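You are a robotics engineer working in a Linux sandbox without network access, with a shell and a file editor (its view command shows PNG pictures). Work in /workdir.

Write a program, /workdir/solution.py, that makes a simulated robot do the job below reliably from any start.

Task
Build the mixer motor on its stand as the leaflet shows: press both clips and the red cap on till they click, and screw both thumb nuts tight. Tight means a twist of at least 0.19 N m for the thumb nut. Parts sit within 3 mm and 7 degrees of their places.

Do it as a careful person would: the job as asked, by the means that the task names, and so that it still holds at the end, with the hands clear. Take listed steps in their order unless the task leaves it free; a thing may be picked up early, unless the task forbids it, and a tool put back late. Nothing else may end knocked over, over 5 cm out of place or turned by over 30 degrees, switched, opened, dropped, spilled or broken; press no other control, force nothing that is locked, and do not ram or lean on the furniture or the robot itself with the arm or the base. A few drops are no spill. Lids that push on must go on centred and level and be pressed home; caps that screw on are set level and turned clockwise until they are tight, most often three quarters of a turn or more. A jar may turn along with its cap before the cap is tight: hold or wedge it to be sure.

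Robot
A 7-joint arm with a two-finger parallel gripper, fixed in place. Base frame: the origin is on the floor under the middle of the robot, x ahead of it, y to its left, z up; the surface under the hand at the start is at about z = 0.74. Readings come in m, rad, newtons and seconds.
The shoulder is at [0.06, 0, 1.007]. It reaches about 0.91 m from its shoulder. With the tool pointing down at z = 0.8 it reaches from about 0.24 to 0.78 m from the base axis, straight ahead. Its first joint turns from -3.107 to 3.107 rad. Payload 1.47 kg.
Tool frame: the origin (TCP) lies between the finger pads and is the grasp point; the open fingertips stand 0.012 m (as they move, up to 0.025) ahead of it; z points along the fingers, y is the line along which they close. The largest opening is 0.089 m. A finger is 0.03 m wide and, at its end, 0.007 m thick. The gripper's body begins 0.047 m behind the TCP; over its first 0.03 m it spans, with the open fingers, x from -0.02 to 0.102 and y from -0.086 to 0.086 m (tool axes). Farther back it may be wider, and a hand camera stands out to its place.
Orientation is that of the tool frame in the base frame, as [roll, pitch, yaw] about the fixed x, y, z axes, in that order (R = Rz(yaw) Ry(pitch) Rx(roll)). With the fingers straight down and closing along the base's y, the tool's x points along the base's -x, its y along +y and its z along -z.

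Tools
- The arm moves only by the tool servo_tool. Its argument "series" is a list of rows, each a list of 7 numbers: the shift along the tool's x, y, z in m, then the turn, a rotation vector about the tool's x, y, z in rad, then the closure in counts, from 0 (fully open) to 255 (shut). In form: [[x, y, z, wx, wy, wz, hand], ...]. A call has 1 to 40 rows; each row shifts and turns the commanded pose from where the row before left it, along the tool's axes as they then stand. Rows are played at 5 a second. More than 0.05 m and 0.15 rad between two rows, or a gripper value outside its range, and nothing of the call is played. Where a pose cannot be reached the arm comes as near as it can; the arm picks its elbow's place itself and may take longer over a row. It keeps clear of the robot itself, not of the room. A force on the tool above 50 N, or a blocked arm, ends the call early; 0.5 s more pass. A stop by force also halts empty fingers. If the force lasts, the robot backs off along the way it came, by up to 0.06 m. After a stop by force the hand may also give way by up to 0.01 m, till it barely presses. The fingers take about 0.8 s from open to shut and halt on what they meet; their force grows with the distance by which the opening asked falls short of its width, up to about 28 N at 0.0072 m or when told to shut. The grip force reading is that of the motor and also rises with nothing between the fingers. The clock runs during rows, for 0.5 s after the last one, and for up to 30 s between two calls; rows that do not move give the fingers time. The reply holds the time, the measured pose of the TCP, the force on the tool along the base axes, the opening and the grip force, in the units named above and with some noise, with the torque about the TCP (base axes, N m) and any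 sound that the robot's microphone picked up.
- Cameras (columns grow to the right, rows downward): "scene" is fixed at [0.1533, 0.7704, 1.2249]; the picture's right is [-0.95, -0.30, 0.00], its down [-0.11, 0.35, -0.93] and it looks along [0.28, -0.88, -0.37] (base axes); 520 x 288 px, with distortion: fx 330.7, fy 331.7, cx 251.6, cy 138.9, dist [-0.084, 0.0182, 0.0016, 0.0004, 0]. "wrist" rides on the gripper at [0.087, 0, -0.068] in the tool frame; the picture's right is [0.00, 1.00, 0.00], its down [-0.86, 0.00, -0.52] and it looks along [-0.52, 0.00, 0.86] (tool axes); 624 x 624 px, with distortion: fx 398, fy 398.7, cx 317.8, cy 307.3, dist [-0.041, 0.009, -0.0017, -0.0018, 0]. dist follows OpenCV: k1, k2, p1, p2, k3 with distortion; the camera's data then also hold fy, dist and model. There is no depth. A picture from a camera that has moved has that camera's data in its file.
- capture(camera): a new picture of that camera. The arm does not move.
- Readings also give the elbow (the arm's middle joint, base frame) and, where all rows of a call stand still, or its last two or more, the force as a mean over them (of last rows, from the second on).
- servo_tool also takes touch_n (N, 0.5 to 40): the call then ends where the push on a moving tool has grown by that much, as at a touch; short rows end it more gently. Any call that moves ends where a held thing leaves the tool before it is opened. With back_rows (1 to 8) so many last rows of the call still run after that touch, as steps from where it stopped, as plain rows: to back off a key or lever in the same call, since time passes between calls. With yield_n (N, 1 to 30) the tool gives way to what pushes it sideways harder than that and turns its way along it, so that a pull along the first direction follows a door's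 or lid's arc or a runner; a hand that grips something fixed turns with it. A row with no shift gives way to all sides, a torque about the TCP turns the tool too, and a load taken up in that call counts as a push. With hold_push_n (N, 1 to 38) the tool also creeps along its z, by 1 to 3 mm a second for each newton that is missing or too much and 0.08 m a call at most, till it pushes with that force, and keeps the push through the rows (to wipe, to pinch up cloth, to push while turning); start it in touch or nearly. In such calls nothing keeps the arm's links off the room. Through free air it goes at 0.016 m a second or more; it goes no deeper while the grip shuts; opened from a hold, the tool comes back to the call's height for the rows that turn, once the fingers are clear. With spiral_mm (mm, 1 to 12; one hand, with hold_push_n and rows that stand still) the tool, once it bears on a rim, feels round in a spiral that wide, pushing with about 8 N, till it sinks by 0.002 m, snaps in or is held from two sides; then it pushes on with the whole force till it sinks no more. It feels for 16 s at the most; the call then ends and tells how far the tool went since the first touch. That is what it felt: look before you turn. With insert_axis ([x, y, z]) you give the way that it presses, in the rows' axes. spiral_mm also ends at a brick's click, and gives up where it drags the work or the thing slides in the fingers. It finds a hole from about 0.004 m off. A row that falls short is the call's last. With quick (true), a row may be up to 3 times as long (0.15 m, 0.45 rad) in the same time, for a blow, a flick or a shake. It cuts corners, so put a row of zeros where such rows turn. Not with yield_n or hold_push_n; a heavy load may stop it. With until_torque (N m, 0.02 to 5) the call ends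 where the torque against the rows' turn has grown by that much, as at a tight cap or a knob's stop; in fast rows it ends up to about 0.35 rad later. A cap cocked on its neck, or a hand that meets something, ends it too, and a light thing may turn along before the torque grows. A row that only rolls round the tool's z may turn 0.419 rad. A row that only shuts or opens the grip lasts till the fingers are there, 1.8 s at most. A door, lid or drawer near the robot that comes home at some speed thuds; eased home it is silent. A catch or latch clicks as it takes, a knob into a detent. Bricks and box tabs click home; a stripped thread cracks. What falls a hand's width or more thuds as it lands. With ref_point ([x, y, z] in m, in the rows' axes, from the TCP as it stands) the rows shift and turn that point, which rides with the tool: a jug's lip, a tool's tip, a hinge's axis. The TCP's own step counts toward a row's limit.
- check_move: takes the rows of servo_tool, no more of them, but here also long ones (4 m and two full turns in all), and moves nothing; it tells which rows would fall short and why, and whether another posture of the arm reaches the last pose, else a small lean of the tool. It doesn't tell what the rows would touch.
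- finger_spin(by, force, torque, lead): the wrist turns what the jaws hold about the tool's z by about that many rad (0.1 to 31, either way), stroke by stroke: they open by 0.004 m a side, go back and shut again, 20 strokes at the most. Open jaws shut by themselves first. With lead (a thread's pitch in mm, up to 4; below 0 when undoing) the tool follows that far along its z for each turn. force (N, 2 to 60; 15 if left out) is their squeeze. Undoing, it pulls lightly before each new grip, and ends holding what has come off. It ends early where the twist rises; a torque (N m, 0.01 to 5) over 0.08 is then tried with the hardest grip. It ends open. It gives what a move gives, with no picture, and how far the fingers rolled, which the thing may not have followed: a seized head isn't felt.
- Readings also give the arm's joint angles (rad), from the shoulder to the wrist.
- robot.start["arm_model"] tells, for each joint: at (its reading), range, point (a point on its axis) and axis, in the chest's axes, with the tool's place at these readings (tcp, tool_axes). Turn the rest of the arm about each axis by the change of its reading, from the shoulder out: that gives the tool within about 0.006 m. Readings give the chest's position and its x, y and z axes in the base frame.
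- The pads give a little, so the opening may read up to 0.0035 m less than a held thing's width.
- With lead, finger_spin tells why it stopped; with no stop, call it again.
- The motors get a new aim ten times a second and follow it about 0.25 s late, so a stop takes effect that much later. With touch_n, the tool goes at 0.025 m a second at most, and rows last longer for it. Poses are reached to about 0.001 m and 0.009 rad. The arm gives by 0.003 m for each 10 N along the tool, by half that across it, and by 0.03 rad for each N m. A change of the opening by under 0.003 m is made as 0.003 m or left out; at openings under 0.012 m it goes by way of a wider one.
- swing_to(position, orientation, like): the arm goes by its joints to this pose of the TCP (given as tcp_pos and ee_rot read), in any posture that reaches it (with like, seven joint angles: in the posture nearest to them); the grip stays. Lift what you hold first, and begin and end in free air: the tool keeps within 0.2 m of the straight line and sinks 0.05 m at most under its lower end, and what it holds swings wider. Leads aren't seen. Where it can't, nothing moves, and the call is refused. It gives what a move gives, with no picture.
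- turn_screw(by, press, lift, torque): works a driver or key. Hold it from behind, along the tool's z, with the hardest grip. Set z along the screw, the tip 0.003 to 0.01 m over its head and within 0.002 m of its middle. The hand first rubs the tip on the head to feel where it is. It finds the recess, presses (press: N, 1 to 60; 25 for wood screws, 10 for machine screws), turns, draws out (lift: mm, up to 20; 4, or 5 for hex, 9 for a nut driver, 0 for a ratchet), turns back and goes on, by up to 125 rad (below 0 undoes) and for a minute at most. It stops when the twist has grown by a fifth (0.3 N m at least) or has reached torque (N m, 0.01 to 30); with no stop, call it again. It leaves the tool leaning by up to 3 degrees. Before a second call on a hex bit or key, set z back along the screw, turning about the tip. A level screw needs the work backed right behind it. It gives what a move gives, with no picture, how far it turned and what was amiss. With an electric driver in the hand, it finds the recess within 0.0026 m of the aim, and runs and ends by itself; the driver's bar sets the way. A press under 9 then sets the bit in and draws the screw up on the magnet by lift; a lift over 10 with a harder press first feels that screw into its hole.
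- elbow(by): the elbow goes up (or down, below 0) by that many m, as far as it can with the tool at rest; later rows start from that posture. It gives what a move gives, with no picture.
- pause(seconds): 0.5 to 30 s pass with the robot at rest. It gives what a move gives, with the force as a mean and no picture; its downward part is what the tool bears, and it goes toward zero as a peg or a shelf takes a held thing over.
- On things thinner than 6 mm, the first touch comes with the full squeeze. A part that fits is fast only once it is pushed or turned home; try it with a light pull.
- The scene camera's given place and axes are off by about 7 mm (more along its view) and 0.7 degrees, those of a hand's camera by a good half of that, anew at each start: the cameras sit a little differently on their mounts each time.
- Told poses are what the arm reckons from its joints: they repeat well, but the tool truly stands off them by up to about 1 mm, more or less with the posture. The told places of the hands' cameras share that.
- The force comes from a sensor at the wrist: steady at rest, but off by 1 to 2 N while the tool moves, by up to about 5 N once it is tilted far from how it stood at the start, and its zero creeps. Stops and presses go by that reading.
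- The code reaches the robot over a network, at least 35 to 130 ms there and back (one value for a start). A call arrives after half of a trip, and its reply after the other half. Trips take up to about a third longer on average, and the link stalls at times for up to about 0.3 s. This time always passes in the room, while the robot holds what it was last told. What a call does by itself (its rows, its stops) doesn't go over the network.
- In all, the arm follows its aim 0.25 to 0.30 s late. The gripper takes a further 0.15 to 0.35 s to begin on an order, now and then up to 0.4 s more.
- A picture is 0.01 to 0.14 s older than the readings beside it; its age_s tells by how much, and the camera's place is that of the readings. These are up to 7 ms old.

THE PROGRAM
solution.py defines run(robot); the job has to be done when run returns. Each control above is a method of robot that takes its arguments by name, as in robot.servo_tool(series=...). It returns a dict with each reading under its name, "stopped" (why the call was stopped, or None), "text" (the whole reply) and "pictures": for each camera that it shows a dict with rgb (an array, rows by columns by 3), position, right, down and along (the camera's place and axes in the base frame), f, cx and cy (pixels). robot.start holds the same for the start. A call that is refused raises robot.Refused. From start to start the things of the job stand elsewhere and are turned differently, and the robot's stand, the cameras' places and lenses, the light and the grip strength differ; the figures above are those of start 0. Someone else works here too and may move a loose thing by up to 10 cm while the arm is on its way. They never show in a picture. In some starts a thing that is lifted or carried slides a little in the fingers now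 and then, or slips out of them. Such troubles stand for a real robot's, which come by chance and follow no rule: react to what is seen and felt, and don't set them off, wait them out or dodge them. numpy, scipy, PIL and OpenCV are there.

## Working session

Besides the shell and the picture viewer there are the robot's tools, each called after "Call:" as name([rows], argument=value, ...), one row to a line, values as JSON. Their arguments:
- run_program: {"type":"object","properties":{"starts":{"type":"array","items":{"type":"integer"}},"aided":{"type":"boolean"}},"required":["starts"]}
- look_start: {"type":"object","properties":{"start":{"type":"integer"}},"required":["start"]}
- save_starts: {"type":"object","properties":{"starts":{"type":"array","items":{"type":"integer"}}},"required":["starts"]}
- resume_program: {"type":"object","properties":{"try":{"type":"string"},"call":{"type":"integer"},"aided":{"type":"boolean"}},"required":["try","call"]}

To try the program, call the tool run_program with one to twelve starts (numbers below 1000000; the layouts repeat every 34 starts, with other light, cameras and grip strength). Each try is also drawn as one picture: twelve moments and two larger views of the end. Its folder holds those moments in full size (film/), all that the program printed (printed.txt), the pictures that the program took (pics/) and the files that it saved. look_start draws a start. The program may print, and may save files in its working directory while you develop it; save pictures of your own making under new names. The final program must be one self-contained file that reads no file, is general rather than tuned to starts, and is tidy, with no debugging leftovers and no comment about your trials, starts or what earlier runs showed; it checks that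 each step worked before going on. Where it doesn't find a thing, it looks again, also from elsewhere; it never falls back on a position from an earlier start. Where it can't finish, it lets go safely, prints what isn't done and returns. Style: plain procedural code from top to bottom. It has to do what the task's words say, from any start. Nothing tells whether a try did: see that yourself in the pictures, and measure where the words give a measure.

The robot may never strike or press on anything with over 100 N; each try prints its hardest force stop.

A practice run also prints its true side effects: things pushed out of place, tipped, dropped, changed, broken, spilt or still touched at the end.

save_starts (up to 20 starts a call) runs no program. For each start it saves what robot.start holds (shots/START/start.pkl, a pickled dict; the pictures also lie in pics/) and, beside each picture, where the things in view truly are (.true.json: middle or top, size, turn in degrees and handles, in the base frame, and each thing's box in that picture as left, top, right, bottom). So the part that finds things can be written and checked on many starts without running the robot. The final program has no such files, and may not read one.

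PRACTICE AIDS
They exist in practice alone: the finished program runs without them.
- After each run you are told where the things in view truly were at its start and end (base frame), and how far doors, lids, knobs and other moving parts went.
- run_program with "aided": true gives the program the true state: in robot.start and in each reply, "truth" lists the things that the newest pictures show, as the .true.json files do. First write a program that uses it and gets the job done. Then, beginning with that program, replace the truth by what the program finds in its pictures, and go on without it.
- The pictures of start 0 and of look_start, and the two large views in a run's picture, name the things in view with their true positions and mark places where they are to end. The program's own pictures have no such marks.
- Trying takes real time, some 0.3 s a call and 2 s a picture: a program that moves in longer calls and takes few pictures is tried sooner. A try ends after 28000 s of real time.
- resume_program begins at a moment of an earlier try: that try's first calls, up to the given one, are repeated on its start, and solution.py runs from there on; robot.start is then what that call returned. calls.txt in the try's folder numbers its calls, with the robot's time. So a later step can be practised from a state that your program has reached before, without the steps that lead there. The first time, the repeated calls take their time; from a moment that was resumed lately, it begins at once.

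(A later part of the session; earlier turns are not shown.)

```bash
cd /workdir && cat src/70_handle.py; cat exp_main.py export.py mk.sh
```

```text
# ---------------------------------------------------------------- taking a part

def focused(job, views, kind, T, without):
    return [aimed(job, view, middle_of(kind, T), 1.3 * kind.radius + 8, without) for view in views]


def on_motor(kind, T):
    middle = middle_of(kind, T)
    return np.linalg.norm(middle[:2]) < 48 and middle[2] > 17


def refit(job, part, views):
    """The score and the pose of a loose part near the pose in which it was last seen."""
    kind, T = part.kind, part.pose
    shown = focused(job, views, kind, T, [part])
    if on_motor(kind, T):
        return fit(kind.model, T, shown, (2, 2, 2, 8, 8, 8), pivot=kind.middle)[::-1]
    score, T = settled(job, kind, sweep(kind.model, [T], shown, 4, 0.5, 1.5)[0][1], shown)
    afloat, sight = height_over(job.floor, apply(T, kind.skin)) - 0.6, middle_of(kind, T) - views[-1].pose[:3, 3]
    return score, shifted(T, sight / -sight[2] * afloat) if 0 < afloat < 3 else T


def weigh_brush(job, part, views):
    """A brush is only a little longer than high: adds up what the views tell of the way it lies."""
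    other = part.pose @ BRUSH_ON_END
    for view in focused(job, views, BRUSH, part.pose, [part]):
        so, otherwise = (fit(BRUSH.model, T, [view], (1, 1, 1, 0, 0, 3), (4, 3, 2, 2), pivot=BRUSH.middle)[1] for T in (part.pose, other))
        part.sure += so - otherwise
    say(job, "weigh", part.sure)  #dev
    if part.sure < 0:
        part.pose, part.sure = other, -part.sure


def carried(kind, old, new):
    """The least motion that takes a part from the one pose to the other."""
    if kind.round:
        new = min((new @ S for S in kind.same), key=lambda T: between(old[:3, 2], T[:3, 2]))
        return frame(new[:3, 3], turn_onto(old[:3, 2], new[:3, 2]) @ old[:3, :3]) @ inverse(old)
    return min((new @ S @ inverse(old) for S in kind.same), key=angle_of)


def side_views(job, hover):
    """A picture from beside and behind a pose, with the hand turned the same way."""
    return look_from(job, (hover @ frame(offset) for offset in
                           [(-45, 30, -45), (-45, -30, -45), (0, 45, -50), (0, -45, -50), (0, 45, -90), (0, -45, -90)]))


def lose(job, part, why):
    """Forgets where a part is, so that it is looked for there first."""
    job.lost_at.append(middle_of(part.kind, part.pose))
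    part.pose, part.doubts = None, part.doubts + 1
    give_up(why)


def approach(job, part, move):
    """Brings the open hand over a part and looks closely. Gives the pose for the grip, or None if the part lies otherwise."""
    kind, start = part.kind, move.start.pose
    set_fingers(job, move.grip.width + 2 * move.gap)
    tips = apply(move.pick, hand_points(round(move.grip.width))[0])[:, 2].min()
    hover = shifted(move.pick, np.clip(apply(start, kind.skin)[:, 2].max() + 14 - tips, 25, 70) * Z)
    views = side_views(job, hover)
    for last in (False, True):
        if last:
            travel(job, carried(kind, start, part.pose) @ hover)
            views.append(look(job))
        if views:
            score, T = refit(job, part, views)
            say(job, "refit", score, np.array(difference(kind, start, T)), middle_of(kind, T), tilt_of(kind, T), job.robot.miss(kind, T))  #dev
            least = LIKELY - 0.04 * min(part.doubts + 2 * (kind in (BRUSH, CHOKE)), 3)
            if score < least or last and refit(job, part, views[-1:])[0] < 0.25:
                lose(job, part, f"the {kind.name} is no longer where it was")
            part.pose = T
            if last and kind is BRUSH:
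                weigh_brush(job, part, views)
            distance, angle = difference(kind, start, part.pose)
            if distance > 7 or angle > 9:
                return None
    pick = carried(kind, start, part.pose) @ move.pick
    if distance < 2.5 and angle < 4 or hand_room(site(job, part, part.pose), pick, move.grip.width, move.gap, np.zeros(3))[0] > -1.5:
        return pick


def lower(job, goal, force=3.0, **options):
    """Sinks to a pose, but stops at a touch. Gives how far above the pose the tool ends."""
    glide(job, goal, touch_n=force, **options)
    return job.tool[2, 3] - goal[2, 3]


def depth_of(kind, where, T):
    """How far a part at T has to rise to be clear of all that stands round it."""
    return max(-height_over(where.bare(5), apply(T, kind.skin)), 0)


def take(job, part, move, pick):
    """Grips a part and lifts it."""
    kind, width = part.kind, move.grip.width
    above = shifted(pick, (job.aim[2, 3] - pick[2, 3]) * Z)
    part.failed.append(pick)
    move_to(job, above)
    if lower(job, pick) > 2.5 and lower(job, pick) > 2.5:
        say(job, "blocked", job.tool[:3, 3] - pick[:3, 3], np.array(job.reply["contact_force"]))  #dev
        move_to(job, above)
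        lose(job, part, f"something is in the way of the fingers at the {kind.name}")
    set_fingers(job, 0)
    say(job, "grip", job.opening, width, job.reply["grasp_force"], np.array(job.reply["contact_force"]), job.tool[:3, 3] - pick[:3, 3])  #dev
    if not (4 if move.grip.rough else width - 3) < job.opening < width + 1.5:
        set_fingers(job, max(width, job.opening) + 2 * move.gap)
        move_to(job, above)
        lose(job, part, f"the {kind.name} was not gripped as planned")
    job.held, job.width, job.taken_at, job.grip = part, job.opening, pick, move.grip
    job.in_hand = shifted(inverse(move.pick) @ move.start.pose, (inverse(job.tool) @ pick)[:3, 3] * (1, 0, 1))
    move_to(job, shifted(job.aim, max(40, on_motor(kind, part.pose) * depth_of(kind, move.start, part.pose) + 10) * Z), stride=14)


def check_hold(job, view, suspect):
    """Finds how the part sits in the fingers now: as it was taken, rolled on the pads, or slid and swung between them."""
    part, kind, axes = job.held, job.held.kind, view.tool[:3, :3]
    shown = focused(job, [view], kind, view.tool @ job.in_hand, [part])
    pivot = apply(inverse(job.in_hand), (0, 0, 18))

    def best_of(starts, slack):
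        return max((fit(kind.model, S, shown, slack, (5, 4, 3, 2, 2, 2), axes, pivot) for S in starts), key=lambda pair: pair[1])

    T, match = best_of([view.tool @ job.in_hand], (1.2, 0.3, 0.8, 0.3, 0.6, 0.5))
    still, rolled, slid = match, (0, 0), (0, 0)  #dev
    if not kind.round and not job.grip.reach[0]:
        starts = [T @ frame(job.grip.centre, rot(Z, angle)) @ frame(-job.grip.centre) for angle in np.arange(-15, 15.1, 1.0)]
        rolled = best_of([S for _, S in sweep(kind.model, starts, shown, 0, 1)[:2]], (0.7, 0.3, 0.5, 0.3, 0.6, 0.7))
        T, match = rolled if rolled[1] > match + 0.015 else (T, match)
    if suspect or match < 0.42:
        about, down = frame(apply(T, pivot), axes), unit(axes[:, 1] * axes[2, 1] - Z)
        starts = [shifted(about @ frame(R=rot(Y, angle)) @ inverse(about) @ T, 4 * down) for angle in (0, -3, 3, -6, 6, -10, 10, -15, 15, -21, 21)]
        slid = best_of([T] + [S for _, S in sweep(kind.model, starts, shown, 6, 0.5, 1.0, [down])[:3]], (1.5, 0.3, 1.5, 0.5, 4, 0.7))
        T, match = slid if slid[1] > match + 0.1 else (T, match)
    change = inverse(view.tool) @ T @ inverse(job.in_hand)  #dev
    say(job, "hold", float(still), float(max(rolled[1], slid[1])), apply(inverse(view.tool), middle_of(kind, T)) - middle_of(kind, job.in_hand), np.degrees(rotvec(change[:3, :3]))[1:], job.robot.miss(kind, T))  #dev
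    job.in_hand = inverse(view.tool) @ T
    if match < 0.22:
        give_up(f"the {kind.name} does not sit in the fingers as it should")


# ---------------------------------------------------------------- setting a part down or into the motor

SHORT = 3.4


def host_error(job, seat, views):
    """How the thing that takes a part stands off the pose it was thought to have."""
    host = next((p for p in job.parts if p.fitted and p.kind is seat.host), None)
    if host:
        model, T, shown = host.kind.model, host.pose, focused(job, views, host.kind, host.pose, [host])
    else:
        model, T, shown = STAND, np.eye(4), [aimed(job, view, 70 * Z, 110, [STAND]) for view in views]
    found, match = fit(model, T, shown, (1, 1, 0.7, 0, 0, 1 if seat.host is PLATE else 0), (4, 3, 2, 2))
    say(job, "host", match, found[:3, 3] - T[:3, 3], np.degrees(rotvec((found @ inverse(T))[:3, :3]))[2])  #dev
    return found @ inverse(T) if match > 0.25 else np.eye(4)


def placing_pose(job, move):
    """The tool's pose that has the held part at the goal, and how far above that the hand has to stop."""
    kind = job.held.kind
    exact, options = carried(kind, job.aim @ job.in_hand, move.end) @ job.aim, []
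    for turn in (0, 4, -4, 8, -8, 15, -15) if kind.round else (0,):
        T = move.end @ frame(R=rot(Z, turn)) @ inverse(move.end) @ exact
        options.append((T, max(-hand_room(move.goal, T, move.grip.width, 3, np.zeros(3))[0], 0), abs(turn) / 10))
    T, lift, _ = min(options, key=lambda option: option[1] + option[2])
    change = inverse(shifted(move.place, -move.lift * Z)) @ exact
    if lift > move.goal.fall + 2.5 and np.linalg.norm(change[:3, 3]) < 2.5 and angle_of(change) < 2.5:
        T, lift = exact, move.lift + 1
    if lift > move.goal.fall + 2.5 or all(posture(job, shifted(T, lift * Z), near) is None for near in (job.joints, None)):
        say(job, "lift", lift)  #dev
        give_up(f"there is no room for the hand to set the {kind.name} down")
    return T, lift


def feel_in(job, place):
    """Lets a part that bears on a rim feel for its way in. Gives how far above its place the tool ends."""
    note(job, job.robot.servo_tool(series=[[0.0] * 6 + [job.closure]] * 3, hold_push_n=6, spiral_mm=3,
                                   insert_axis=(job.aim[:3, :3].T @ -Z).tolist()))
    say(job, "spiral", job.tool[:3, 3] - place[:3, 3], np.array(job.reply["contact_force"]))  #dev
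    job.aim = job.tool
    return job.tool[2, 3] - place[2, 3]


def insert(job, place, seat, may_feel):
    """Lowers the held part till it rests, or the hand has to stop. Tells whether it got to its place."""
    bottom = place[2, 3] - 2
    short = lower(job, shifted(place, -2 * Z)) - 2
    say(job, "set", short, bool(job.reply["stopped"]), (job.tool[:3, 3] - place[:3, 3])[:2], (job.tool @ job.in_hand)[:3, 3])  #dev
    if not seat:
        return short < SHORT + 2
    if short > SHORT - 1 or seat.kind is NUT:
        lower(job, shifted(job.aim, (bottom - job.aim[2, 3]) * Z), 7, yield_n=1.5)
        job.aim, short = job.tool, job.tool[2, 3] - place[2, 3]
        say(job, "yield", short, bool(job.reply["stopped"]), (job.tool[:3, 3] - place[:3, 3])[:2], np.array(job.reply["contact_force"]))  #dev
    if short > SHORT and may_feel:
        short = feel_in(job, place)
        if seat.host is None and np.linalg.norm((job.tool[:3, 3] - place[:3, 3])[:2]) > 3:
            return False
        if short > SHORT:
            short = lower(job, shifted(job.aim, (bottom - job.aim[2, 3]) * Z)) - 2
    return short < SHORT or job.clicked


def bring(job, move):
    """Carries the held part to the goal of a move and lowers it there. Gives the way back up."""
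    kind, goal = job.held.kind, move.goal
    proud = THREAD if goal.seat and kind is NUT else 0
    entry = max(depth_of(kind, goal, move.end), move.lift) + 12
    hover = shifted(move.place, (entry - move.lift) * Z)
    views = side_views(job, hover) if goal.seat else []
    for attempt in range(3):
        travel(job, hover)
        if not move.grip.rough:
            views = views[:1] + [look(job)]
            check_hold(job, views[-1], attempt > 0)
        error = host_error(job, goal.seat, views) if goal.seat else np.eye(4)
        place, lift = placing_pose(job, move)
        lift = max(lift, proud)
        place = error @ shifted(place, lift * Z)
        hover = shifted(place, (entry - lift) * Z)
        move_to(job, hover)
        if insert(job, place, goal.seat, attempt > 0):
            return (entry - lift + 25) * Z
        move_to(job, shifted(job.aim, (hover[2, 3] - job.aim[2, 3]) * Z), stride=10)
        if not goal.seat:
            job.lost_at.append(move.end[:3, 3])
            break
    give_up(f"the {kind.name} does not go to its place")


def press_home(job, most):
    """Pushes down in small steps till a click is heard or the push has grown to the given force."""
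    start, rest = job.aim, job.reply["contact_force"][2]
    for depth in np.arange(2, 28, 0.8):
        if job.clicked or job.reply["contact_force"][2] - rest > most or not glide(job, shifted(start, -depth * Z)):
            break
    say(job, "press", job.clicked, depth, np.array(job.reply["contact_force"]), job.tool[:3, 3] - start[:3, 3])  #dev
    glide(job, start)
    return job.clicked


def over_motor(job, part, point, turns, opening):
    """Brings the hand, pointing down, 30 mm over the pose that has its fingertips at a point. Gives that pose, or None."""
    ground = obstacles(job, [part])
    points = np.vstack(hand_points(round(opening)))
    for yaw, aside in sorted(turns, key=lambda turn: angle_of(job.aim[:3, :3].T @ rot(Z, turn[0]) @ DOWN)):
        T = frame(point + aside + tip_ahead(opening) * Z, rot(Z, yaw) @ DOWN)
        joints = posture(job, T)
        if joints is not None and arm_room(job, ground, joints) > 0 and height_over(ground(3), apply(T, points)) > -2:
            set_fingers(job, opening)
            travel(job, shifted(T, 30 * Z))
            return T


def press_with_tips(job, part, force):
    """Pushes a part down with the shut fingers. Tells whether it clicked."""
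    top = apply(part.pose, part.kind.top * Z)
    outward = np.sign(top[1]) * Y * 8 * (part.kind is CLIP)
    T = over_motor(job, part, top, [(0, 0), (180, 0), (90, outward), (270, outward)], 0)
    if T is None:
        return False
    clicked = lower(job, shifted(T, -5 * Z)) < 12 and press_home(job, force)
    move_to(job, shifted(job.aim, 45 * Z), stride=20)
    return clicked


def screw_down(job, seat):
    """Turns the nut between the fingers till it is tight. Gives the twist that it took."""
    for _ in range(5):
        reply = note(job, job.robot.finger_spin(by=31, torque=TIGHT, lead=1.0))
        job.aim, job.closure = job.tool, counts_for(job.opening)
        say(job, "spin", reply.get("fingers rolled"), job.tool[:3, 3], reply["stopped"])  #dev
        if reply["stopped"] or job.tool[2, 3] - tip_ahead(job.opening) < seat.pose[2, 3] + 15:
            break
    slips_at = re.search(r"([0-9.]+) N m", str(reply["stopped"]))
    return TIGHT if "torque asked for" in str(reply["stopped"]) else float(slips_at[1]) if slips_at else 0.0


def tighten(job, part, seat):
    """Takes hold of a nut that is on its stud and screws it down. Tells whether it is tight."""
    T = over_motor(job, part, np.r_[seat.pose[:2, 3], part.pose[2, 3] + 20.5], [(yaw, 0) for yaw in range(0, 360, 30)], 38)
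    if T is None:
        return False
    tight = lower(job, T) < 2.5 and screw_down(job, seat) >= TIGHT_ENOUGH
    move_to(job, shifted(job.aim, 45 * Z), stride=20)
    return tight


def seen_in_seat(job, part, seat):
    """Looks at a part that was let go over its seat. Tells whether it sits there; if not, notes where it is."""
    kind, views = part.kind, [look(job)] + side_views(job, job.aim)
    error = np.eye(4) if kind is ARMATURE else host_error(job, seat, views)
    home = min(alike_poses(kind, seat.pose), key=lambda T: angle_of(inverse(T) @ part.pose))
    shown = focused(job, views, kind, home, [part])
    match = fit(kind.model, error @ home, shown, (0.7, 0.7, 1, 1, 1, 1), (4, 3, 2, 2))[1]
    T, best = max((fit(kind.model, shifted(error @ home, up * Z), shown, (1.5, 1.5, 3, 8, 8, 3), (5, 4, 3, 2, 2, 2))
                   for up in (0, 3, 6, 10)), key=lambda pair: pair[1])
    distance, angle = difference(kind, inverse(error) @ T, home)
    say(job, "inspect", match, best, (inverse(error) @ T)[:3, 3] - home[:3, 3], angle, "true", job.robot.miss(kind, home))  #dev
    seated = match > 0.3 and (best < match + 0.1 or distance < 4 and angle < 6)
    part.pose = home if seated else T
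    if not seated and best < 0.4:
        lose(job, part, f"the {kind.name} is not in its place")
    return seated


def put(job, part, move):
    """Sets the held part down at the goal of a move; in its seat, also makes it fast and checks it."""
    kind, seat, job.clicked = part.kind, move.goal.seat, False
    up = bring(job, move)
    if hasattr(job.robot, "hook"): job.robot.hook(job, part, move)  #dev
    job.held, part.pose, part.failed = None, move.end, []
    fast = not seat or kind not in (CLIP, CAP, NUT) or (screw_down(job, seat) >= TIGHT if kind is NUT else press_home(job, 24))
    set_fingers(job, move.grip.width + 6)
    move_to(job, shifted(job.aim, up), stride=20)
    if move.grip.rough or not move.goal.steady:
        job.lost_at.append(move.end[:3, 3] * (1, 1, 0))
        part.pose = None
    for _ in range(3 if seat else 0):
        seated = seen_in_seat(job, part, seat)
        part.fitted = seated and fast
        distance, angle = difference(kind, part.pose, seat.pose)
        if part.fitted or distance > 4 + THREAD or angle > 20:
            break
        fast = tighten(job, part, seat) if kind is NUT else press_with_tips(job, part, 12 if fast else 36) or fast
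import sys; sys.path.insert(0,'/workdir')
import lib
from lib import *
import dev, traceback
np.set_printoptions(suppress=True,linewidth=200)
TUMBLE=False
def tumble(job,kind,rng):
    if job.lost_at: search(job,kind)
    part=next(p for p in job.parts if p.kind is kind)
    if part.pose is None: return True
    ground=obstacles(job,[part]); start=site(job,part,part.pose,ground=ground)
    for spot in free_spots(job,part,ground):
        goal=site(job,part,laid(job,kind,part.pose[:3,:3] if tilt_of(kind,part.pose)<5 else np.eye(3),spot),5.0,ground)
        move=best_move(job,kind,start,goal)
        if move: break
    else: return True
    pick=approach(job,part,move)
    if pick is None: return
    take(job,part,move,pick)
    R=rot(Z,heading(shoulder_way(job,spot))+180+rng.uniform(-30,30))@rot(Y,rng.uniform(*( (5,25) if kind is ARMATURE else (50,80))))@DOWN
    T=frame(spot+Z*(rng.uniform(70,130)+(60 if kind is ARMATURE else 0)),R)
    travel(job,T); job.held=None; part.pose=None; set_fingers(job,90); job.robot.pause(seconds=2)
    job.lost_at.append(spot); rise(job); search(job,kind)
    say(job,'DROPPED',kind.name,None if part.pose is None else (part.pose[2,:3],middle_of(kind,part.pose)-spot,job.robot.miss(kind,part.pose)))
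    return True
def run(robot):
    job=dev.start(robot)
    try:
        if not job.parts:
            any(attempt(job,survey) for _ in range(2))
            say(job,'SURVEY',[p.kind.name for p in job.parts if p.pose is None])
            if TUMBLE:
                rng=np.random.default_rng(int(abs(robot.start['tcp_pos'][1])*1e4))
                for kind in (ARMATURE,BAFFLE,STATOR,COLLAR,PLATE,BRIDGE,CAP):
                    any(attempt(job,tumble,kind,rng) for _ in range(3))
        build(job)
        attempt(job,stand_back)
    except Exception: traceback.print_exc(file=sys.stdout)
    say(job,'END',fitted_count(job))
    print(' '*3000+'.')
"""export.py: writes the single-file solution.py from src/*.py"""
import glob,re,subprocess
s=''.join(open(f).read().rstrip('\n')+'\n\n\n' for f in sorted(glob.glob('/workdir/src/*.py')))
s=''.join(l for l in s.splitlines(True) if not l.rstrip().endswith('#dev'))
s=re.sub(r'\n{4,}','\n\n\n',s).rstrip('\n')+'\n'
compile(s,'solution.py','exec')
open('/workdir/solution.py','w').write(s); print(len(s.splitlines()),'lines')
#!/bin/bash
cd /workdir; cat src/*.py > lib.py
```

```bash
cd /workdir && ./mk.sh && cp exp_main.py solution.py && cat resume.txt; rm -f resume.txt; cat dev.py | head -70
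```

```text
tmp/cp.pkl"""development wrapper: logs calls, keeps pictures"""
import pickle, time, numpy as np, cv2, os, copy
SKIP=('stops so far','stopped','text','time_s','tcp_pos','ee_rot','contact_force','moment','grip_width','grasp_force','joint angles','elbow',"joints allow a turn about the tool's z of",'chest position','chest axes','truth','pictures')
NAMES={'motor bearing':'bearing','mixer armature':'armature','air baffle':'air baffle','wound stator':'stator','insulating collar':'collar','brush plate':'brush plate','motor brush':'brush','copper choke':'choke','bearing bridge':'bridge','brush clip':'clip','thumb nut':'thumb nut','bearing cap':'red cap'}
class Wrap:
    def __init__(s,robot,verbose=False,n=0):
        s.r=robot; s.Refused=robot.Refused; s.start=robot.start; s.n=n; s.t0=time.time(); s.verbose=verbose; s.job=None; s.truth=robot.start.get('truth')
        s.hook=lambda *a:None; s.log=open('log.txt','w'); os.makedirs('v',exist_ok=True)
    def keep(s,view):
        j=s.job; d=slim(view)
        if j is not None: d['job']=state(j); d['truth']=s.truth
        pickle.dump(d,open(f'v/{s.n}.pkl','wb'))
    def checkpoint(s,job,name): checkpoint(job,name)
    def miss(s,kind,T):
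        import lib
        if not s.truth: return ''
        c=lib.middle_of(kind,T); C=[(lib.apply(s.job.from_base,np.array(t['centre'])*1000),t['tilt']) for t in s.truth if NAMES.get(t['name'])==kind.name]
        if not C: return 'T?'
        p,t=min(C,key=lambda p:np.linalg.norm(p[0]-c)); return 'T'+str(np.round(p-c,1)).replace(' ',',').replace(',,',',').replace('[,','[')+(f' tilt{t}' if t else '')
    def __getattr__(s,name):
        f=getattr(s.r,name)
        def call(**k):
            s.n+=1
            try: r=f(**k)
            except s.Refused as e:
                print(f'[{s.n}] REFUSED {name} {e}',flush=True); raise
            if r.get('truth'): s.truth=r['truth']
            x={a:b for a,b in r.items() if a not in SKIP}
            o={a:b for a,b in k.items() if a not in('series','like','position','orientation')}
            t=f"[{s.n}] {name} {len(k.get('series',[])) or ''} {o or ''} t={r.get('time_s')} rt={time.time()-s.t0:.0f} p={r.get('tcp_pos')} F={r.get('contact_force')} M={r.get('moment')} w={r.get('grip_width')} g={r.get('grasp_force')} q={r.get('joint angles')} {x or ''}" if name!='capture' else f'[{s.n}] capture'
            print(t,file=s.log,flush=True)
            if s.verbose: print('   ',t,flush=True)
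            elif x and name!='capture':
                y={a:b for a,b in x.items() if 'force on the tool changed' not in str(a)+str(b) and a not in('mean force','fingers rolled','strokes')}
                if y: print(f'   [{s.n}] {name}',str(y)[:300],flush=True)
            return r
        return call
def slim(v):
    d={k:x for k,x in vars(v).items() if k not in('tone','rgb','colours','fields')}; d['png']=cv2.imencode('.png',v.rgb)[1]; return d
def fat(d):
    from types import SimpleNamespace
    d=dict(d); rgb=cv2.imdecode(d.pop('png'),1)
    return SimpleNamespace(rgb=rgb,colours=None,fields={},tone=cv2.GaussianBlur(np.sqrt(rgb.astype(np.float32)+12)*20,(0,0),0.7),**d)
def state(job):
    d={k:v for k,v in vars(job).items() if k not in('robot','floor','reply','parts','held')}
    d['parts']=[{**{k:v for k,v in vars(p).items() if k!='seat'},'kind':p.kind.name} for p in job.parts]
    d['held']=next((i for i,p in enumerate(job.parts) if p is job.held),None)
    return d
def restore(d,robot=None,floor=True):
    import lib
    job=lib.Record(**{'keep_clear':[],**d}); K={k.name:k for k in lib.KINDS}
    job.parts=[lib.Record(**{'sure':0.02,'failed':[],**p,'kind':K[p['kind']]}) for p in d['parts']]
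    job.held=None if d['held'] is None else job.parts[d['held']]
    job.robot=robot
    if floor: job.floor=lib.fixture_map(job)
    return job
def checkpoint(job,name):
    pickle.dump((job.robot.n,state(job)),open(f'cp_{name}.pkl','wb')); print(f'== checkpoint {name} at call {job.robot.n}',flush=True)
def start(robot,verbose=False):
    import lib, glob
    if robot.start['time_s']>0.5:
        n,d=pickle.load(open('/workdir/'+open("/workdir/resume.txt").read().split()[0],'rb'))
        n=int((open("/workdir/resume.txt").read().split()+[n])[1]); job=restore(d,Wrap(robot,verbose,n)); lib.note(job,robot.start)
    else: job=lib.begin(Wrap(robot,verbose))
    job.robot.job=job
    return job
```

Call:
run_program(starts=[139,140,145,146,148,149,150,151,152,153,154,155], aided=true)

```text
start 139: the program ran to its end; ended at 1158 s after 692 calls; force stops 0; side effects: none; picture: runs/027_start139/film.png
truly, at the start (base frame, m): motor bearing middle [0.521, 0.508, 0.753], turned -144.0 degrees; motor bearing middle [0.672, 0.464, 0.744], turned -42.0 degrees; mixer armature middle [0.736, 0.512, 0.81], turned -162.0 degrees; air baffle middle [0.376, 0.036, 0.755], turned -130.0 degrees; wound stator middle [0.483, 0.048, 0.767], turned -78.0 degrees; insulating collar middle [0.421, -0.131, 0.749], turned -165.0 degrees; brush plate middle [0.71, -0.163, 0.746], turned -85.0 degrees; motor brush middle [0.477, 0.579, 0.748], turned -103.0 degrees; copper choke middle [0.57, 0.244, 0.749], turned -63.0 degrees; motor brush middle [0.359, 0.579, 0.748], turned -13.0 degrees; copper choke middle [0.355, 0.166, 0.749], turned -69.0 degrees; bearing bridge middle [0.526, -0.112, 0.757], turned -121.0 degrees; brush clip middle [0.34, 0.301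, 0.746], turned 116.0 degrees; thumb nut middle [0.586, 0.562, 0.754], turned 72.0 degrees; brush clip middle [0.333, 0.263, 0.746], turned 51.0 degrees; thumb nut middle [0.472, 0.215, 0.76], turned -74.0 degrees
truly, at the end (base frame, m): mixer armature middle [0.505, 0.175, 0.817], turned -102.0 degrees; air baffle middle [0.505, 0.176, 0.777], turned 90.0 degrees; wound stator middle [0.505, 0.176, 0.81], turned -90.0 degrees; insulating collar middle [0.505, 0.176, 0.837], turned -90.0 degrees; brush plate middle [0.506, 0.175, 0.852], turned -90.0 degrees; motor brush middle [0.485, 0.175, 0.859], turned -90.0 degrees; bearing bridge middle [0.505, 0.175, 0.867], turned -90.0 degrees; brush clip middle [0.527, 0.175, 0.863], turned -90.0 degrees; thumb nut middle [0.505, 0.137, 0.892], turned 44.0 degrees; brush clip middle [0.485, 0.175, 0.863], turned -90.0 degrees; thumb nut middle [0.505, 0.213, 0.892], turned -109.0 degrees; bearing cap middle [0.505, 0.175, 0.885], turned -144.0 degrees; motor leaflet middle [0.694, 0.155, 0.873], turned -90.0 degrees; motor parts board middle [0.47, 0.42, 0.753], turned -90.0 degrees
                                                                                                                                                                                                                                                                                                                                                                                                                                                                                                                                                                                                                                                                                                                                                                                                                                                                                                                                                                                                                                                                                                                                                                                                                                                                                           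                                                                                                                                                                                                                                                                                                                                                                                                                                                                                                                                                                                                                                                                                                                                                                                                                                                                                                                                                                                                                                                                                                                                                                                                                                                                                                       .

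start 140: the program ran to its end; ended at 974 s after 496 calls; force stops 0; side effects: none; picture: runs/027_start140/film.png
truly, at the start (base frame, m): motor bearing middle [0.525, 0.2, 0.75], turned -38.0 degrees; motor bearing middle [0.459, 0.158, 0.744], turned 134.0 degrees; mixer armature middle [0.149, 0.395, 0.81], turned 168.0 degrees; air baffle middle [0.392, 0.205, 0.755], turned 86.0 degrees; wound stator middle [0.55, 0.117, 0.767], turned -118.0 degrees; insulating collar middle [0.632, -0.004, 0.749], turned 163.0 degrees; brush plate middle [0.747, 0.058, 0.746], turned 151.0 degrees; motor brush middle [0.591, 0.196, 0.748], turned -54.0 degrees; motor brush middle [0.158, 0.477, 0.748], turned -12.0 degrees; bearing bridge middle [0.847, 0.181, 0.757], turned -151.0 degrees; brush clip middle [0.311, 0.325, 0.755], turned 118.0 degrees; thumb nut middle [0.432, 0.354, 0.763], turned -97.0 degrees; brush clip middle [0.496, 0.361, 0.746], turned -137.0 degrees; thumb nut middle [0.446, 0.607, 0.754], turned 116.0 degrees; bearing cap middle [0.33, 0.456, 0.756], turned 28.0 degrees
truly, at the end (base frame, m): mixer armature middle [0.516, 0.269, 0.817], turned 168.0 degrees; air baffle middle [0.516, 0.268, 0.777], turned -46.0 degrees; wound stator middle [0.517, 0.268, 0.81], turned -45.0 degrees; insulating collar middle [0.517, 0.269, 0.837], turned 135.0 degrees; brush plate middle [0.517, 0.269, 0.852], turned 135.0 degrees; motor brush middle [0.502, 0.255, 0.859], turned 135.0 degrees; copper choke middle [0.501, 0.284, 0.86], turned -114.0 degrees; bearing bridge middle [0.516, 0.269, 0.867], turned 135.0 degrees; brush clip middle [0.531, 0.284, 0.863], turned 135.0 degrees; thumb nut middle [0.489, 0.296, 0.892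], turned -139.0 degrees; brush clip middle [0.502, 0.254, 0.863], turned 135.0 degrees; thumb nut middle [0.446, 0.607, 0.754], turned 116.0 degrees; bearing cap middle [0.516, 0.269, 0.885], turned 13.0 degrees; motor leaflet middle [0.664, 0.388, 0.873], turned -45.0 degrees; motor parts board middle [0.318, 0.417, 0.753], turned -45.0 degrees
                                                                                                                                                                                                                                                                                                                                                                                                                                                                                                                                                                                                                                                                                                                                                                                                                                                                                                                                                                                                                                                                                                                                                                                                                                                                                                                                                                                                                                                                                                                                                                                                                                                                                                                                                                                                                                                                                                                                                                                                                                                                                                                                   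                                                                                                                                                                                                                                                                                                                                                                                                                                                               .

start 145: the program ran to its end; ended at 1023 s after 530 calls; force stops 0; side effects: none; picture: runs/027_start145/film.png
truly, at the start (base frame, m): motor bearing middle [0.381, -0.127, 0.744], turned 85.0 degrees; motor bearing middle [0.471, -0.319, 0.744], turned 115.0 degrees; mixer armature middle [0.385, 0.067, 0.81], turned -153.0 degrees; air baffle middle [0.454, -0.138, 0.755], turned 108.0 degrees; wound stator middle [0.561, -0.329, 0.767], turned -115.0 degrees; insulating collar middle [0.469, -0.515, 0.749], turned -119.0 degrees; brush plate middle [0.593, -0.515, 0.746], turned 45.0 degrees; motor brush middle [0.598, 0.126, 0.757], turned 107.0 degrees; copper choke middle [0.391, 0.144, 0.749], turned -21.0 degrees; motor brush middle [0.54, -0.12, 0.754], turned -31.0 degrees; copper choke middle [0.55, 0.228, 0.749], turned 154.0 degrees; bearing bridge middle [0.711, -0.499, 0.757], turned -128.0 degrees; brush clip middle [0.505, 0.096, 0.755], turned -81.0 degrees; thumb nut middle [0.514, 0.04, 0.763], turned -96.0 degrees; thumb nut middle [0.766, 0.065, 0.754], turned 19.0 degrees; bearing cap middle [0.537, -0.041, 0.756], turned -135.0 degrees
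truly, at the end (base frame, m): mixer armature middle [0.555, -0.175, 0.817], turned -153.0 degrees; air baffle middle [0.555, -0.174, 0.777], turned 90.0 degrees; wound stator middle [0.556, -0.175, 0.81], turned -90.0 degrees; insulating collar middle [0.555, -0.175, 0.837], turned -90.0 degrees; brush plate middle [0.555, -0.175, 0.852], turned 90.0 degrees; motor brush middle [0.576, -0.175, 0.859], turned 90.0 degrees; bearing bridge middle [0.555, -0.175, 0.867], turned -90.0 degrees; brush clip middle [0.576, -0.175, 0.863], turned -90.0 degrees; thumb nut middle [0.555, -0.137, 0.892], turned -128.0 degrees; brush clip middle [0.534, -0.175, 0.863], turned -90.0 degrees; thumb nut middle [0.555, -0.213, 0.892], turned -12.0 degrees; bearing cap middle [0.555, -0.175, 0.885], turned -120.0 degrees; motor leaflet middle [0.749, -0.203, 0.873], turned -90.0 degrees; motor parts board middle [0.52, 0.07, 0.753], turned -90.0 degrees
                                                                                                                                                                                                                                                                                                                                                                                                                                                                                                                                                                                                                                                                                                                                                                                                                                                                                                                                                                                                                                                                                                                                                                                                                                                                                                                                                                                                                                                                                                      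                                                                                                                                                                                                                                                                                                                                                                                                                                                                                                                                                                                                                                                                                                                                                                                                                                                                                                                                                                                                                                                                                            .

start 146: the program ran to its end; ended at 990 s after 493 calls; force stops 0; side effects: none; picture: runs/027_start146/film.png
truly, at the start (base frame, m): motor bearing middle [0.33, 0.431, 0.753], turned 72.0 degrees; motor bearing middle [0.269, 0.252, 0.744], turned -117.0 degrees; mixer armature middle [0.622, 0.195, 0.81], turned -140.0 degrees; air baffle middle [0.464, 0.14, 0.755], turned -128.0 degrees; wound stator middle [0.564, 0.084, 0.767], turned 45.0 degrees; insulating collar middle [0.681, -0.067, 0.749], turned -29.0 degrees; brush plate middle [0.797, -0.001, 0.746], turned 42.0 degrees; motor brush middle [0.171, 0.367, 0.748], turned 56.0 degrees; copper choke middle [0.421, 0.387, 0.758], turned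 -141.0 degrees; bearing bridge middle [0.722, 0.078, 0.757], turned -158.0 degrees; brush clip middle [0.197, 0.485, 0.746], turned 126.0 degrees; thumb nut middle [0.434, 0.259, 0.754], turned 161.0 degrees; brush clip middle [0.377, 0.199, 0.749], turned 1.0 degrees; thumb nut middle [0.526, 0.331, 0.754], turned 0.0 degrees; bearing cap middle [0.444, 0.616, 0.747], turned -159.0 degrees; motor parts board middle [0.354, 0.382, 0.753], turned -45.0 degrees
truly, at the end (base frame, m): air baffle middle [0.551, 0.233, 0.777], turned -45.0 degrees; wound stator middle [0.552, 0.233, 0.81], turned 135.0 degrees; insulating collar middle [0.552, 0.233, 0.837], turned -45.0 degrees; brush plate middle [0.552, 0.233, 0.852], turned -45.0 degrees; bearing bridge middle [0.552, 0.233, 0.867], turned 135.0 degrees; brush clip middle [0.567, 0.248, 0.863], turned 134.0 degrees; thumb nut middle [0.578, 0.206, 0.892], turned 132.0 degrees; brush clip middle [0.537, 0.219, 0.863], turned -45.0 degrees; thumb nut middle [0.525, 0.26, 0.892], turned -38.0 degrees; bearing cap middle [0.552, 0.233, 0.885], turned -158.0 degrees; motor leaflet middle [0.699, 0.353, 0.873], turned -45.0 degrees; motor parts board middle [0.354, 0.382, 0.753], turned -45.0 degrees
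                                                                                                                                                                                                                                                                                                                                                                                                                                                                                                                                                                                                                                                                                                                                                                                                                                                                                                                                                                                                                                                                                                                                                                                                                                                                                                                                                                                                                                                                                                                                                                                                                                                                                                                                                                                                                                                                                                                                                                                                                                                                                                                                                                                                                                                                                                                                                                                                                                                                                                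                                                                                                  .

start 148: the program ran to its end; ended at 915 s after 576 calls; force stops 1, the hardest at 50 N; side effects: none; picture: runs/027_start148/film.png
truly, at the start (base frame, m): motor bearing middle [0.279, 0.41, 0.753], turned 170.0 degrees; motor bearing middle [0.376, 0.354, 0.753], turned 152.0 degrees; mixer armature middle [0.387, 0.188, 0.81], turned -151.0 degrees; air baffle middle [0.545, 0.113, 0.755], turned 50.0 degrees; wound stator middle [0.679, 0.1, 0.767], turned 42.0 degrees; insulating collar middle [0.626, -0.014, 0.749], turned -18.0 degrees; brush plate middle [0.753, 0.027, 0.746], turned 51.0 degrees; motor brush middle [0.395, 0.317, 0.757], turned -153.0 degrees; copper choke middle [0.217, 0.532, 0.749], turned 138.0 degrees; motor brush middle [0.488, 0.207, 0.744], turned -133.0 degrees; copper choke middle [0.361, 0.586, 0.749], turned -28.0 degrees; bearing bridge middle [0.81, 0.126, 0.757], turned 43.0 degrees; thumb nut middle [0.251, 0.354, 0.763], turned 172.0 degrees; brush clip middle [0.215, 0.468, 0.755], turned 63.0 degrees; thumb nut middle [0.598, 0.198, 0.754], turned 46.0 degrees; bearing cap middle [0.184, 0.402, 0.756], turned -27.0 degrees
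truly, at the end (base frame, m): motor bearing middle [0.524, 0.294, 0.766], turned -155.0 degrees; mixer armature middle [0.515, 0.263, 0.817], turned -147.0 degrees; air baffle middle [0.511, 0.265, 0.794], turned 125.0 degrees; wound stator middle [0.679, 0.1, 0.767], turned 42.0 degrees; insulating collar middle [0.626, -0.014, 0.749], turned -18.0 degrees; brush plate middle [0.753, 0.027, 0.746], turned 51.0 degrees; motor brush middle [0.395, 0.317, 0.757], turned -153.0 degrees; copper choke middle [0.217, 0.532, 0.749], turned 138.0 degrees; motor brush middle [0.331, 0.442, 0.753], turned 46.0 degrees; copper choke middle [0.361, 0.586, 0.749], turned -28.0 degrees; bearing bridge middle [0.81, 0.126, 0.757], turned 43.0 degrees; brush clip middle [0.481, 0.352, 0.746], turned 88.0 degrees; thumb nut middle [0.251, 0.354, 0.763], turned 172.0 degrees; brush clip middle [0.215, 0.468, 0.755], turned 63.0 degrees; thumb nut middle [0.598, 0.198, 0.754], turned 46.0 degrees; bearing cap middle [0.184, 0.402, 0.756], turned -27.0 degrees
                                                                                                                                                                                                                                                                                                                                                                                                                                                                                                                                                                                                                                                                                                                                                                                                                                                                                                                                                                                                                                                                                                                                                                                                                                                                                                                                                                                          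                                                                                                                                                                                                                                                                                                                                                                                                                                                                                                                                                                                                                                                                                                                                                                                                                                                                                                                                                                                                                                                                                                                                                                                                        .

start 149: the program ran to its end; ended at 1033 s after 556 calls; force stops 0; side effects: none; picture: runs/027_start149/film.png
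truly, at the start (base frame, m): motor bearing middle [0.484, 0.518, 0.744], turned 49.0 degrees; motor bearing middle [0.216, 0.4, 0.753], turned -121.0 degrees; mixer armature middle [0.369, 0.192, 0.81], turned 118.0 degrees; air baffle middle [0.653, 0.096, 0.755], turned -142.0 degrees; wound stator middle [0.488, 0.113, 0.767], turned 136.0 degrees; insulating collar middle [0.672, -0.062, 0.749], turned -56.0 degrees; brush plate middle [0.731, 0.017, 0.746], turned 137.0 degrees; motor brush middle [0.571, 0.297, 0.748], turned -118.0 degrees; copper choke middle [0.227, 0.473, 0.749], turned -71.0 degrees; motor brush middle [0.452, 0.201, 0.748], turned 97.0 degrees; copper choke middle [0.305, 0.472, 0.758], turned 67.0 degrees; bearing bridge middle [0.842, 0.092, 0.757], turned -120.0 degrees; brush clip middle [0.342, 0.281, 0.755], turned 87.0 degrees; thumb nut middle [0.287, 0.563, 0.754], turned 66.0 degrees; brush clip middle [0.501, 0.317, 0.746], turned -13.0 degrees; thumb nut middle [0.151, 0.388, 0.754], turned 16.0 degrees
truly, at the end (base frame, m): air baffle middle [0.552, 0.233, 0.777], turned -45.0 degrees; insulating collar middle [0.551, 0.233, 0.837], turned -45.0 degrees; brush plate middle [0.551, 0.234, 0.852], turned 135.0 degrees; motor brush middle [0.537, 0.219, 0.859], turned 136.0 degrees; bearing bridge middle [0.551, 0.233, 0.867], turned -45.0 degrees; brush clip middle [0.536, 0.219, 0.863], turned 135.0 degrees; thumb nut middle [0.525, 0.26, 0.892], turned 31.0 degrees; brush clip middle [0.566, 0.249, 0.863], turned 135.0 degrees; thumb nut middle [0.578, 0.206, 0.892], turned -13.0 degrees; bearing cap middle [0.551, 0.233, 0.885], turned 4.0 degrees; motor leaflet middle [0.699, 0.353, 0.873], turned -45.0 degrees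; motor parts board middle [0.354, 0.382, 0.753], turned -45.0 degrees
                                                                                                                                                                                                                                                                                                                                                                                                                                                                                                                                                                                                                                                                                                                                                                                                                                                                                                                                                                                                                                                                                                                                                                                                                                                                                                                                                                                                                                                                                                                                                                                                                                                                                                                                                                                                                                                                                                                                                                                                                                                                                                                                                                                                                                                                                                                                                                                                                         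                                                                                                                                                                         .

start 150: the program ran to its end; ended at 823 s after 636 calls; force stops 0; side effects: mot clip1 on the floor; picture: runs/027_start150/film.png
truly, at the start (base frame, m): motor bearing middle [0.155, 0.394, 0.744], turned -82.0 degrees; motor bearing middle [0.361, 0.181, 0.744], turned -96.0 degrees; mixer armature middle [0.238, 0.363, 0.819], turned -122.0 degrees; air baffle middle [0.496, 0.118, 0.755], turned 66.0 degrees; wound stator middle [0.575, 0.246, 0.767], turned 50.0 degrees; insulating collar middle [0.412, 0.261, 0.749], turned 135.0 degrees; brush plate middle [0.683, 0.134, 0.746], turned -38.0 degrees; motor brush middle [0.456, 0.185, 0.748], turned -27.0 degrees; copper choke middle [0.277, 0.318, 0.745], turned -150.0 degrees; motor brush middle [0.336, 0.313, 0.748], turned 33.0 degrees; copper choke middle [0.244, 0.535, 0.758], turned -28.0 degrees; bearing bridge middle [0.601, 0.002, 0.757], turned -32.0 degrees; brush clip middle [0.363, 0.673, 0.746], turned 169.0 degrees; thumb nut middle [0.186, 0.548, 0.763], turned 24.0 degrees; brush clip middle [0.271, 0.266, 0.746], turned -93.0 degrees; thumb nut middle [0.386, 0.594, 0.754], turned 148.0 degrees
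truly, at the end (base frame, m): motor bearing middle [0.155, 0.394, 0.744], turned -82.0 degrees; mixer armature middle [0.445, 0.34, 0.817], turned -122.0 degrees; air baffle middle [0.445, 0.339, 0.777], turned 135.0 degrees; wound stator middle [0.446, 0.34, 0.81], turned 135.0 degrees; insulating collar middle [0.446, 0.339, 0.837], turned 135.0 degrees; brush plate middle [0.445, 0.339, 0.852], turned -45.0 degrees; motor brush middle [0.459, 0.353, 0.859], turned -45.0 degrees; copper choke middle [0.43, 0.354, 0.86], turned -59.0 degrees; motor brush middle [0.431, 0.325, 0.859], turned -45.0 degrees; copper choke middle [0.46, 0.324, 0.86], turned -28.0 degrees; bearing bridge middle [0.601, 0.002, 0.757], turned -32.0 degrees; brush clip middle [0.43, 0.324, 0.863], turned -45.0 degrees; thumb nut middle [0.186, 0.548, 0.763], turned 24.0 degrees; thumb nut middle [0.386, 0.594, 0.754], turned 148.0 degrees; bearing cap middle [0.427, 0.427, 0.75], turned 173.0 degrees; motor leaflet middle [0.593, 0.459, 0.873], turned -45.0 degrees
                                                                                                                                                                                                                                                                                                                                                                                                                                                                                                                                                                                                                                                                                                                                                                                                                                                                                                                                                                                                                                                                                                                                                                                                                                                                                                                                                                                          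                                                                                                                                                                                                                                                                                                                                                                                                                                                                                                                                                                                                                                                                                                                                                                                                                                                                                                                                                                                                                                                                                                                                                                                                        .

start 151: the program ran to its end; ended at 966 s after 500 calls; force stops 0; side effects: none; picture: runs/027_start151/film.png
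truly, at the start (base frame, m): motor bearing middle [0.222, 0.235, 0.744], turned 117.0 degrees; motor bearing middle [0.379, 0.158, 0.744], turned -173.0 degrees; mixer armature middle [0.585, 0.276, 0.793], turned -150.0 degrees; air baffle middle [0.621, -0.031, 0.755], turned 47.0 degrees; wound stator middle [0.44, 0.102, 0.767], turned -112.0 degrees; insulating collar middle [0.659, -0.135, 0.749], turned 176.0 degrees; brush plate middle [0.791, -0.022, 0.746], turned 3.0 degrees; motor brush middle [0.44, 0.446, 0.748], turned 134.0 degrees; copper choke middle [0.4, 0.197, 0.749], turned 75.0 degrees; motor brush middle [0.441, 0.26, 0.748], turned 79.0 degrees; copper choke middle [0.423, 0.504, 0.749], turned 65.0 degrees; bearing bridge middle [0.556, 0.048, 0.757], turned 105.0 degrees; brush clip middle [0.462, 0.227, 0.752], turned 28.0 degrees; thumb nut middle [0.106, 0.353, 0.754], turned -21.0 degrees; brush clip middle [0.2, 0.467, 0.746], turned -163.0 degrees; thumb nut middle [0.262, 0.409, 0.763], turned 15.0 degrees
truly, at the end (base frame, m): mixer armature middle [0.516, 0.198, 0.817], turned 124.0 degrees; air baffle middle [0.516, 0.198, 0.777], turned -45.0 degrees; wound stator middle [0.516, 0.199, 0.81], turned -45.0 degrees; insulating collar middle [0.516, 0.199, 0.837], turned 135.0 degrees; brush plate middle [0.516, 0.199, 0.852], turned -45.0 degrees; motor brush middle [0.531, 0.213, 0.859], turned -45.0 degrees; bearing bridge middle [0.516, 0.198, 0.867], turned 135.0 degrees; brush clip middle [0.501, 0.184, 0.863], turned 135.0 degrees; thumb nut middle [0.543, 0.171, 0.892], turned -44.0 degrees; brush clip middle [0.531, 0.213, 0.863], turned 134.0 degrees; thumb nut middle [0.489, 0.225, 0.892], turned -13.0 degrees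; bearing cap middle [0.516, 0.198, 0.885], turned 12.0 degrees; motor leaflet middle [0.671, 0.324, 0.873], turned -45.0 degrees; motor parts board middle [0.318, 0.346, 0.753], turned -45.0 degrees
                                                                                                                                                                                                                                                                                                                                                                                                                                                                                                                                                                                                                                                                                                                                                                                                                                                                                                                                                                                                                                                                                                                                                                                                                                                                                                                                                                                                                                                                                                                                                                                                                                                                                                                                                                                                                                                                                                                                                                                                                                                                                                                                                                                                                                                                                        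                                                                                                                                                                                                                                                                                                          .

start 152: the program ran to its end; ended at 1047 s after 537 calls; force stops 0; side effects: none; picture: runs/027_start152/film.png
truly, at the start (base frame, m): motor bearing middle [0.419, -0.129, 0.75], turned 8.0 degrees; motor bearing middle [0.372, -0.051, 0.744], turned 146.0 degrees; mixer armature middle [0.299, -0.086, 0.81], turned -84.0 degrees; air baffle middle [0.31, -0.204, 0.755], turned 103.0 degrees; wound stator middle [0.452, -0.234, 0.767], turned -47.0 degrees; insulating collar middle [0.466, -0.428, 0.749], turned 120.0 degrees; brush plate middle [0.588, -0.436, 0.746], turned -178.0 degrees; motor brush middle [0.447, 0.005, 0.744], turned 171.0 degrees; motor brush middle [0.359, 0.33, 0.748], turned 169.0 degrees; copper choke middle [0.469, 0.243, 0.758], turned 101.0 degrees; bearing bridge middle [0.618, -0.367, 0.757], turned -178.0 degrees; brush clip middle [0.577, 0.163, 0.746], turned -10.0 degrees; thumb nut middle [0.359, 0.136, 0.763], turned -132.0 degrees; brush clip middle [0.508, -0.008, 0.746], turned -84.0 degrees; thumb nut middle [0.487, 0.349, 0.754], turned 166.0 degrees; bearing cap middle [0.321, 0.013, 0.747], turned -135.0 degrees
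truly, at the end (base frame, m): mixer armature middle [0.455, -0.075, 0.817], turned -84.0 degrees; air baffle middle [0.455, -0.074, 0.777], turned -90.0 degrees; wound stator middle [0.455, -0.075, 0.81], turned -90.0 degrees; insulating collar middle [0.455, -0.075, 0.837], turned 90.0 degrees; brush plate middle [0.456, -0.075, 0.852], turned -90.0 degrees; motor brush middle [0.435, -0.075, 0.859], turned 90.0 degrees; motor brush middle [0.476, -0.075, 0.859], turned -90.0 degrees; bearing bridge middle [0.455, -0.075, 0.867], turned -90.0 degrees; brush clip middle [0.435, -0.075, 0.863], turned 91.0 degrees; thumb nut middle [0.455, -0.037, 0.892], turned -170.0 degrees; brush clip middle [0.477, -0.075, 0.863], turned -90.0 degrees; thumb nut middle [0.455, -0.113, 0.892], turned 138.0 degrees; bearing cap middle [0.455, -0.075, 0.885], turned -135.0 degrees; motor leaflet middle [0.644, -0.095, 0.873], turned -90.0 degrees; motor parts board middle [0.42, 0.17, 0.753], turned -90.0 degrees
                                                                                                                                                                                                                                                                                                                                                                                                                                                                                                                                                                                                                                                                                                                                                                                                                                                                                                                                                                                                                                                                                                                                                                                                                                                                                                                                                                                                                                      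                                                                                                                                                                                                                                                                                                                                                                                                                                                                                                                                                                                                                                                                                                                                                                                                                                                                                                                                                                                                                                                                                                                                                            .

start 153: the program ran to its end; ended at 1038 s after 565 calls; force stops 0; side effects: none; picture: runs/027_start153/film.png
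truly, at the start (base frame, m): motor bearing middle [0.387, 0.595, 0.753], turned -37.0 degrees; motor bearing middle [0.424, 0.289, 0.75], turned -3.0 degrees; mixer armature middle [0.553, 0.355, 0.81], turned 159.0 degrees; air baffle middle [0.623, 0.156, 0.755], turned 122.0 degrees; wound stator middle [0.485, 0.204, 0.767], turned -80.0 degrees; insulating collar middle [0.793, 0.04, 0.749], turned 124.0 degrees; brush plate middle [0.886, 0.1, 0.746], turned -70.0 degrees; motor brush middle [0.383, 0.458, 0.757], turned -74.0 degrees; copper choke middle [0.286, 0.544, 0.749], turned -72.0 degrees; motor brush middle [0.251, 0.559, 0.748], turned 69.0 degrees; copper choke middle [0.414, 0.448, 0.758], turned -161.0 degrees; bearing bridge middle [0.713, 0.277, 0.757], turned 114.0 degrees; brush clip middle [0.37, 0.308, 0.746], turned -142.0 degrees; thumb nut middle [0.48, 0.625, 0.754], turned 175.0 degrees; brush clip middle [0.523, 0.277, 0.746], turned 140.0 degrees; thumb nut middle [0.488, 0.317, 0.754], turned -117.0 degrees
truly, at the end (base frame, m): mixer armature middle [0.623, 0.304, 0.817], turned 129.0 degrees; air baffle middle [0.622, 0.305, 0.777], turned 135.0 degrees; wound stator middle [0.623, 0.304, 0.81], turned -45.0 degrees; insulating collar middle [0.623, 0.304, 0.837], turned 135.0 degrees; brush plate middle [0.623, 0.304, 0.852], turned -45.0 degrees; motor brush middle [0.608, 0.29, 0.859], turned -45.0 degrees; motor brush middle [0.637, 0.319, 0.859], turned -45.0 degrees; bearing bridge middle [0.622, 0.304, 0.867], turned 135.0 degrees; brush clip middle [0.637, 0.319, 0.863], turned -45.0 degrees; thumb nut middle [0.649, 0.277, 0.892], turned 148.0 degrees; brush clip middle [0.608, 0.29, 0.863], turned 135.0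 degrees; thumb nut middle [0.595, 0.331, 0.892], turned -152.0 degrees; bearing cap middle [0.622, 0.304, 0.885], turned 133.0 degrees; motor leaflet middle [0.77, 0.423, 0.873], turned -45.0 degrees; motor parts board middle [0.424, 0.453, 0.753], turned -45.0 degrees
                                                                                                                                                                                                                                                                                                                                                                                                                                                                                                                                                                                                                                                                                                                                                                                                                                                                                                                                                                                                                                                                                                                                                                                                                                                                                                                                                                                                                                                                                                                                                                                                                                                                                                                                                                                                                                                                                                                                                                                                                                                                                                                                                                                                                 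                                                                                                                                                                                                                                                                                                                                                                                 .

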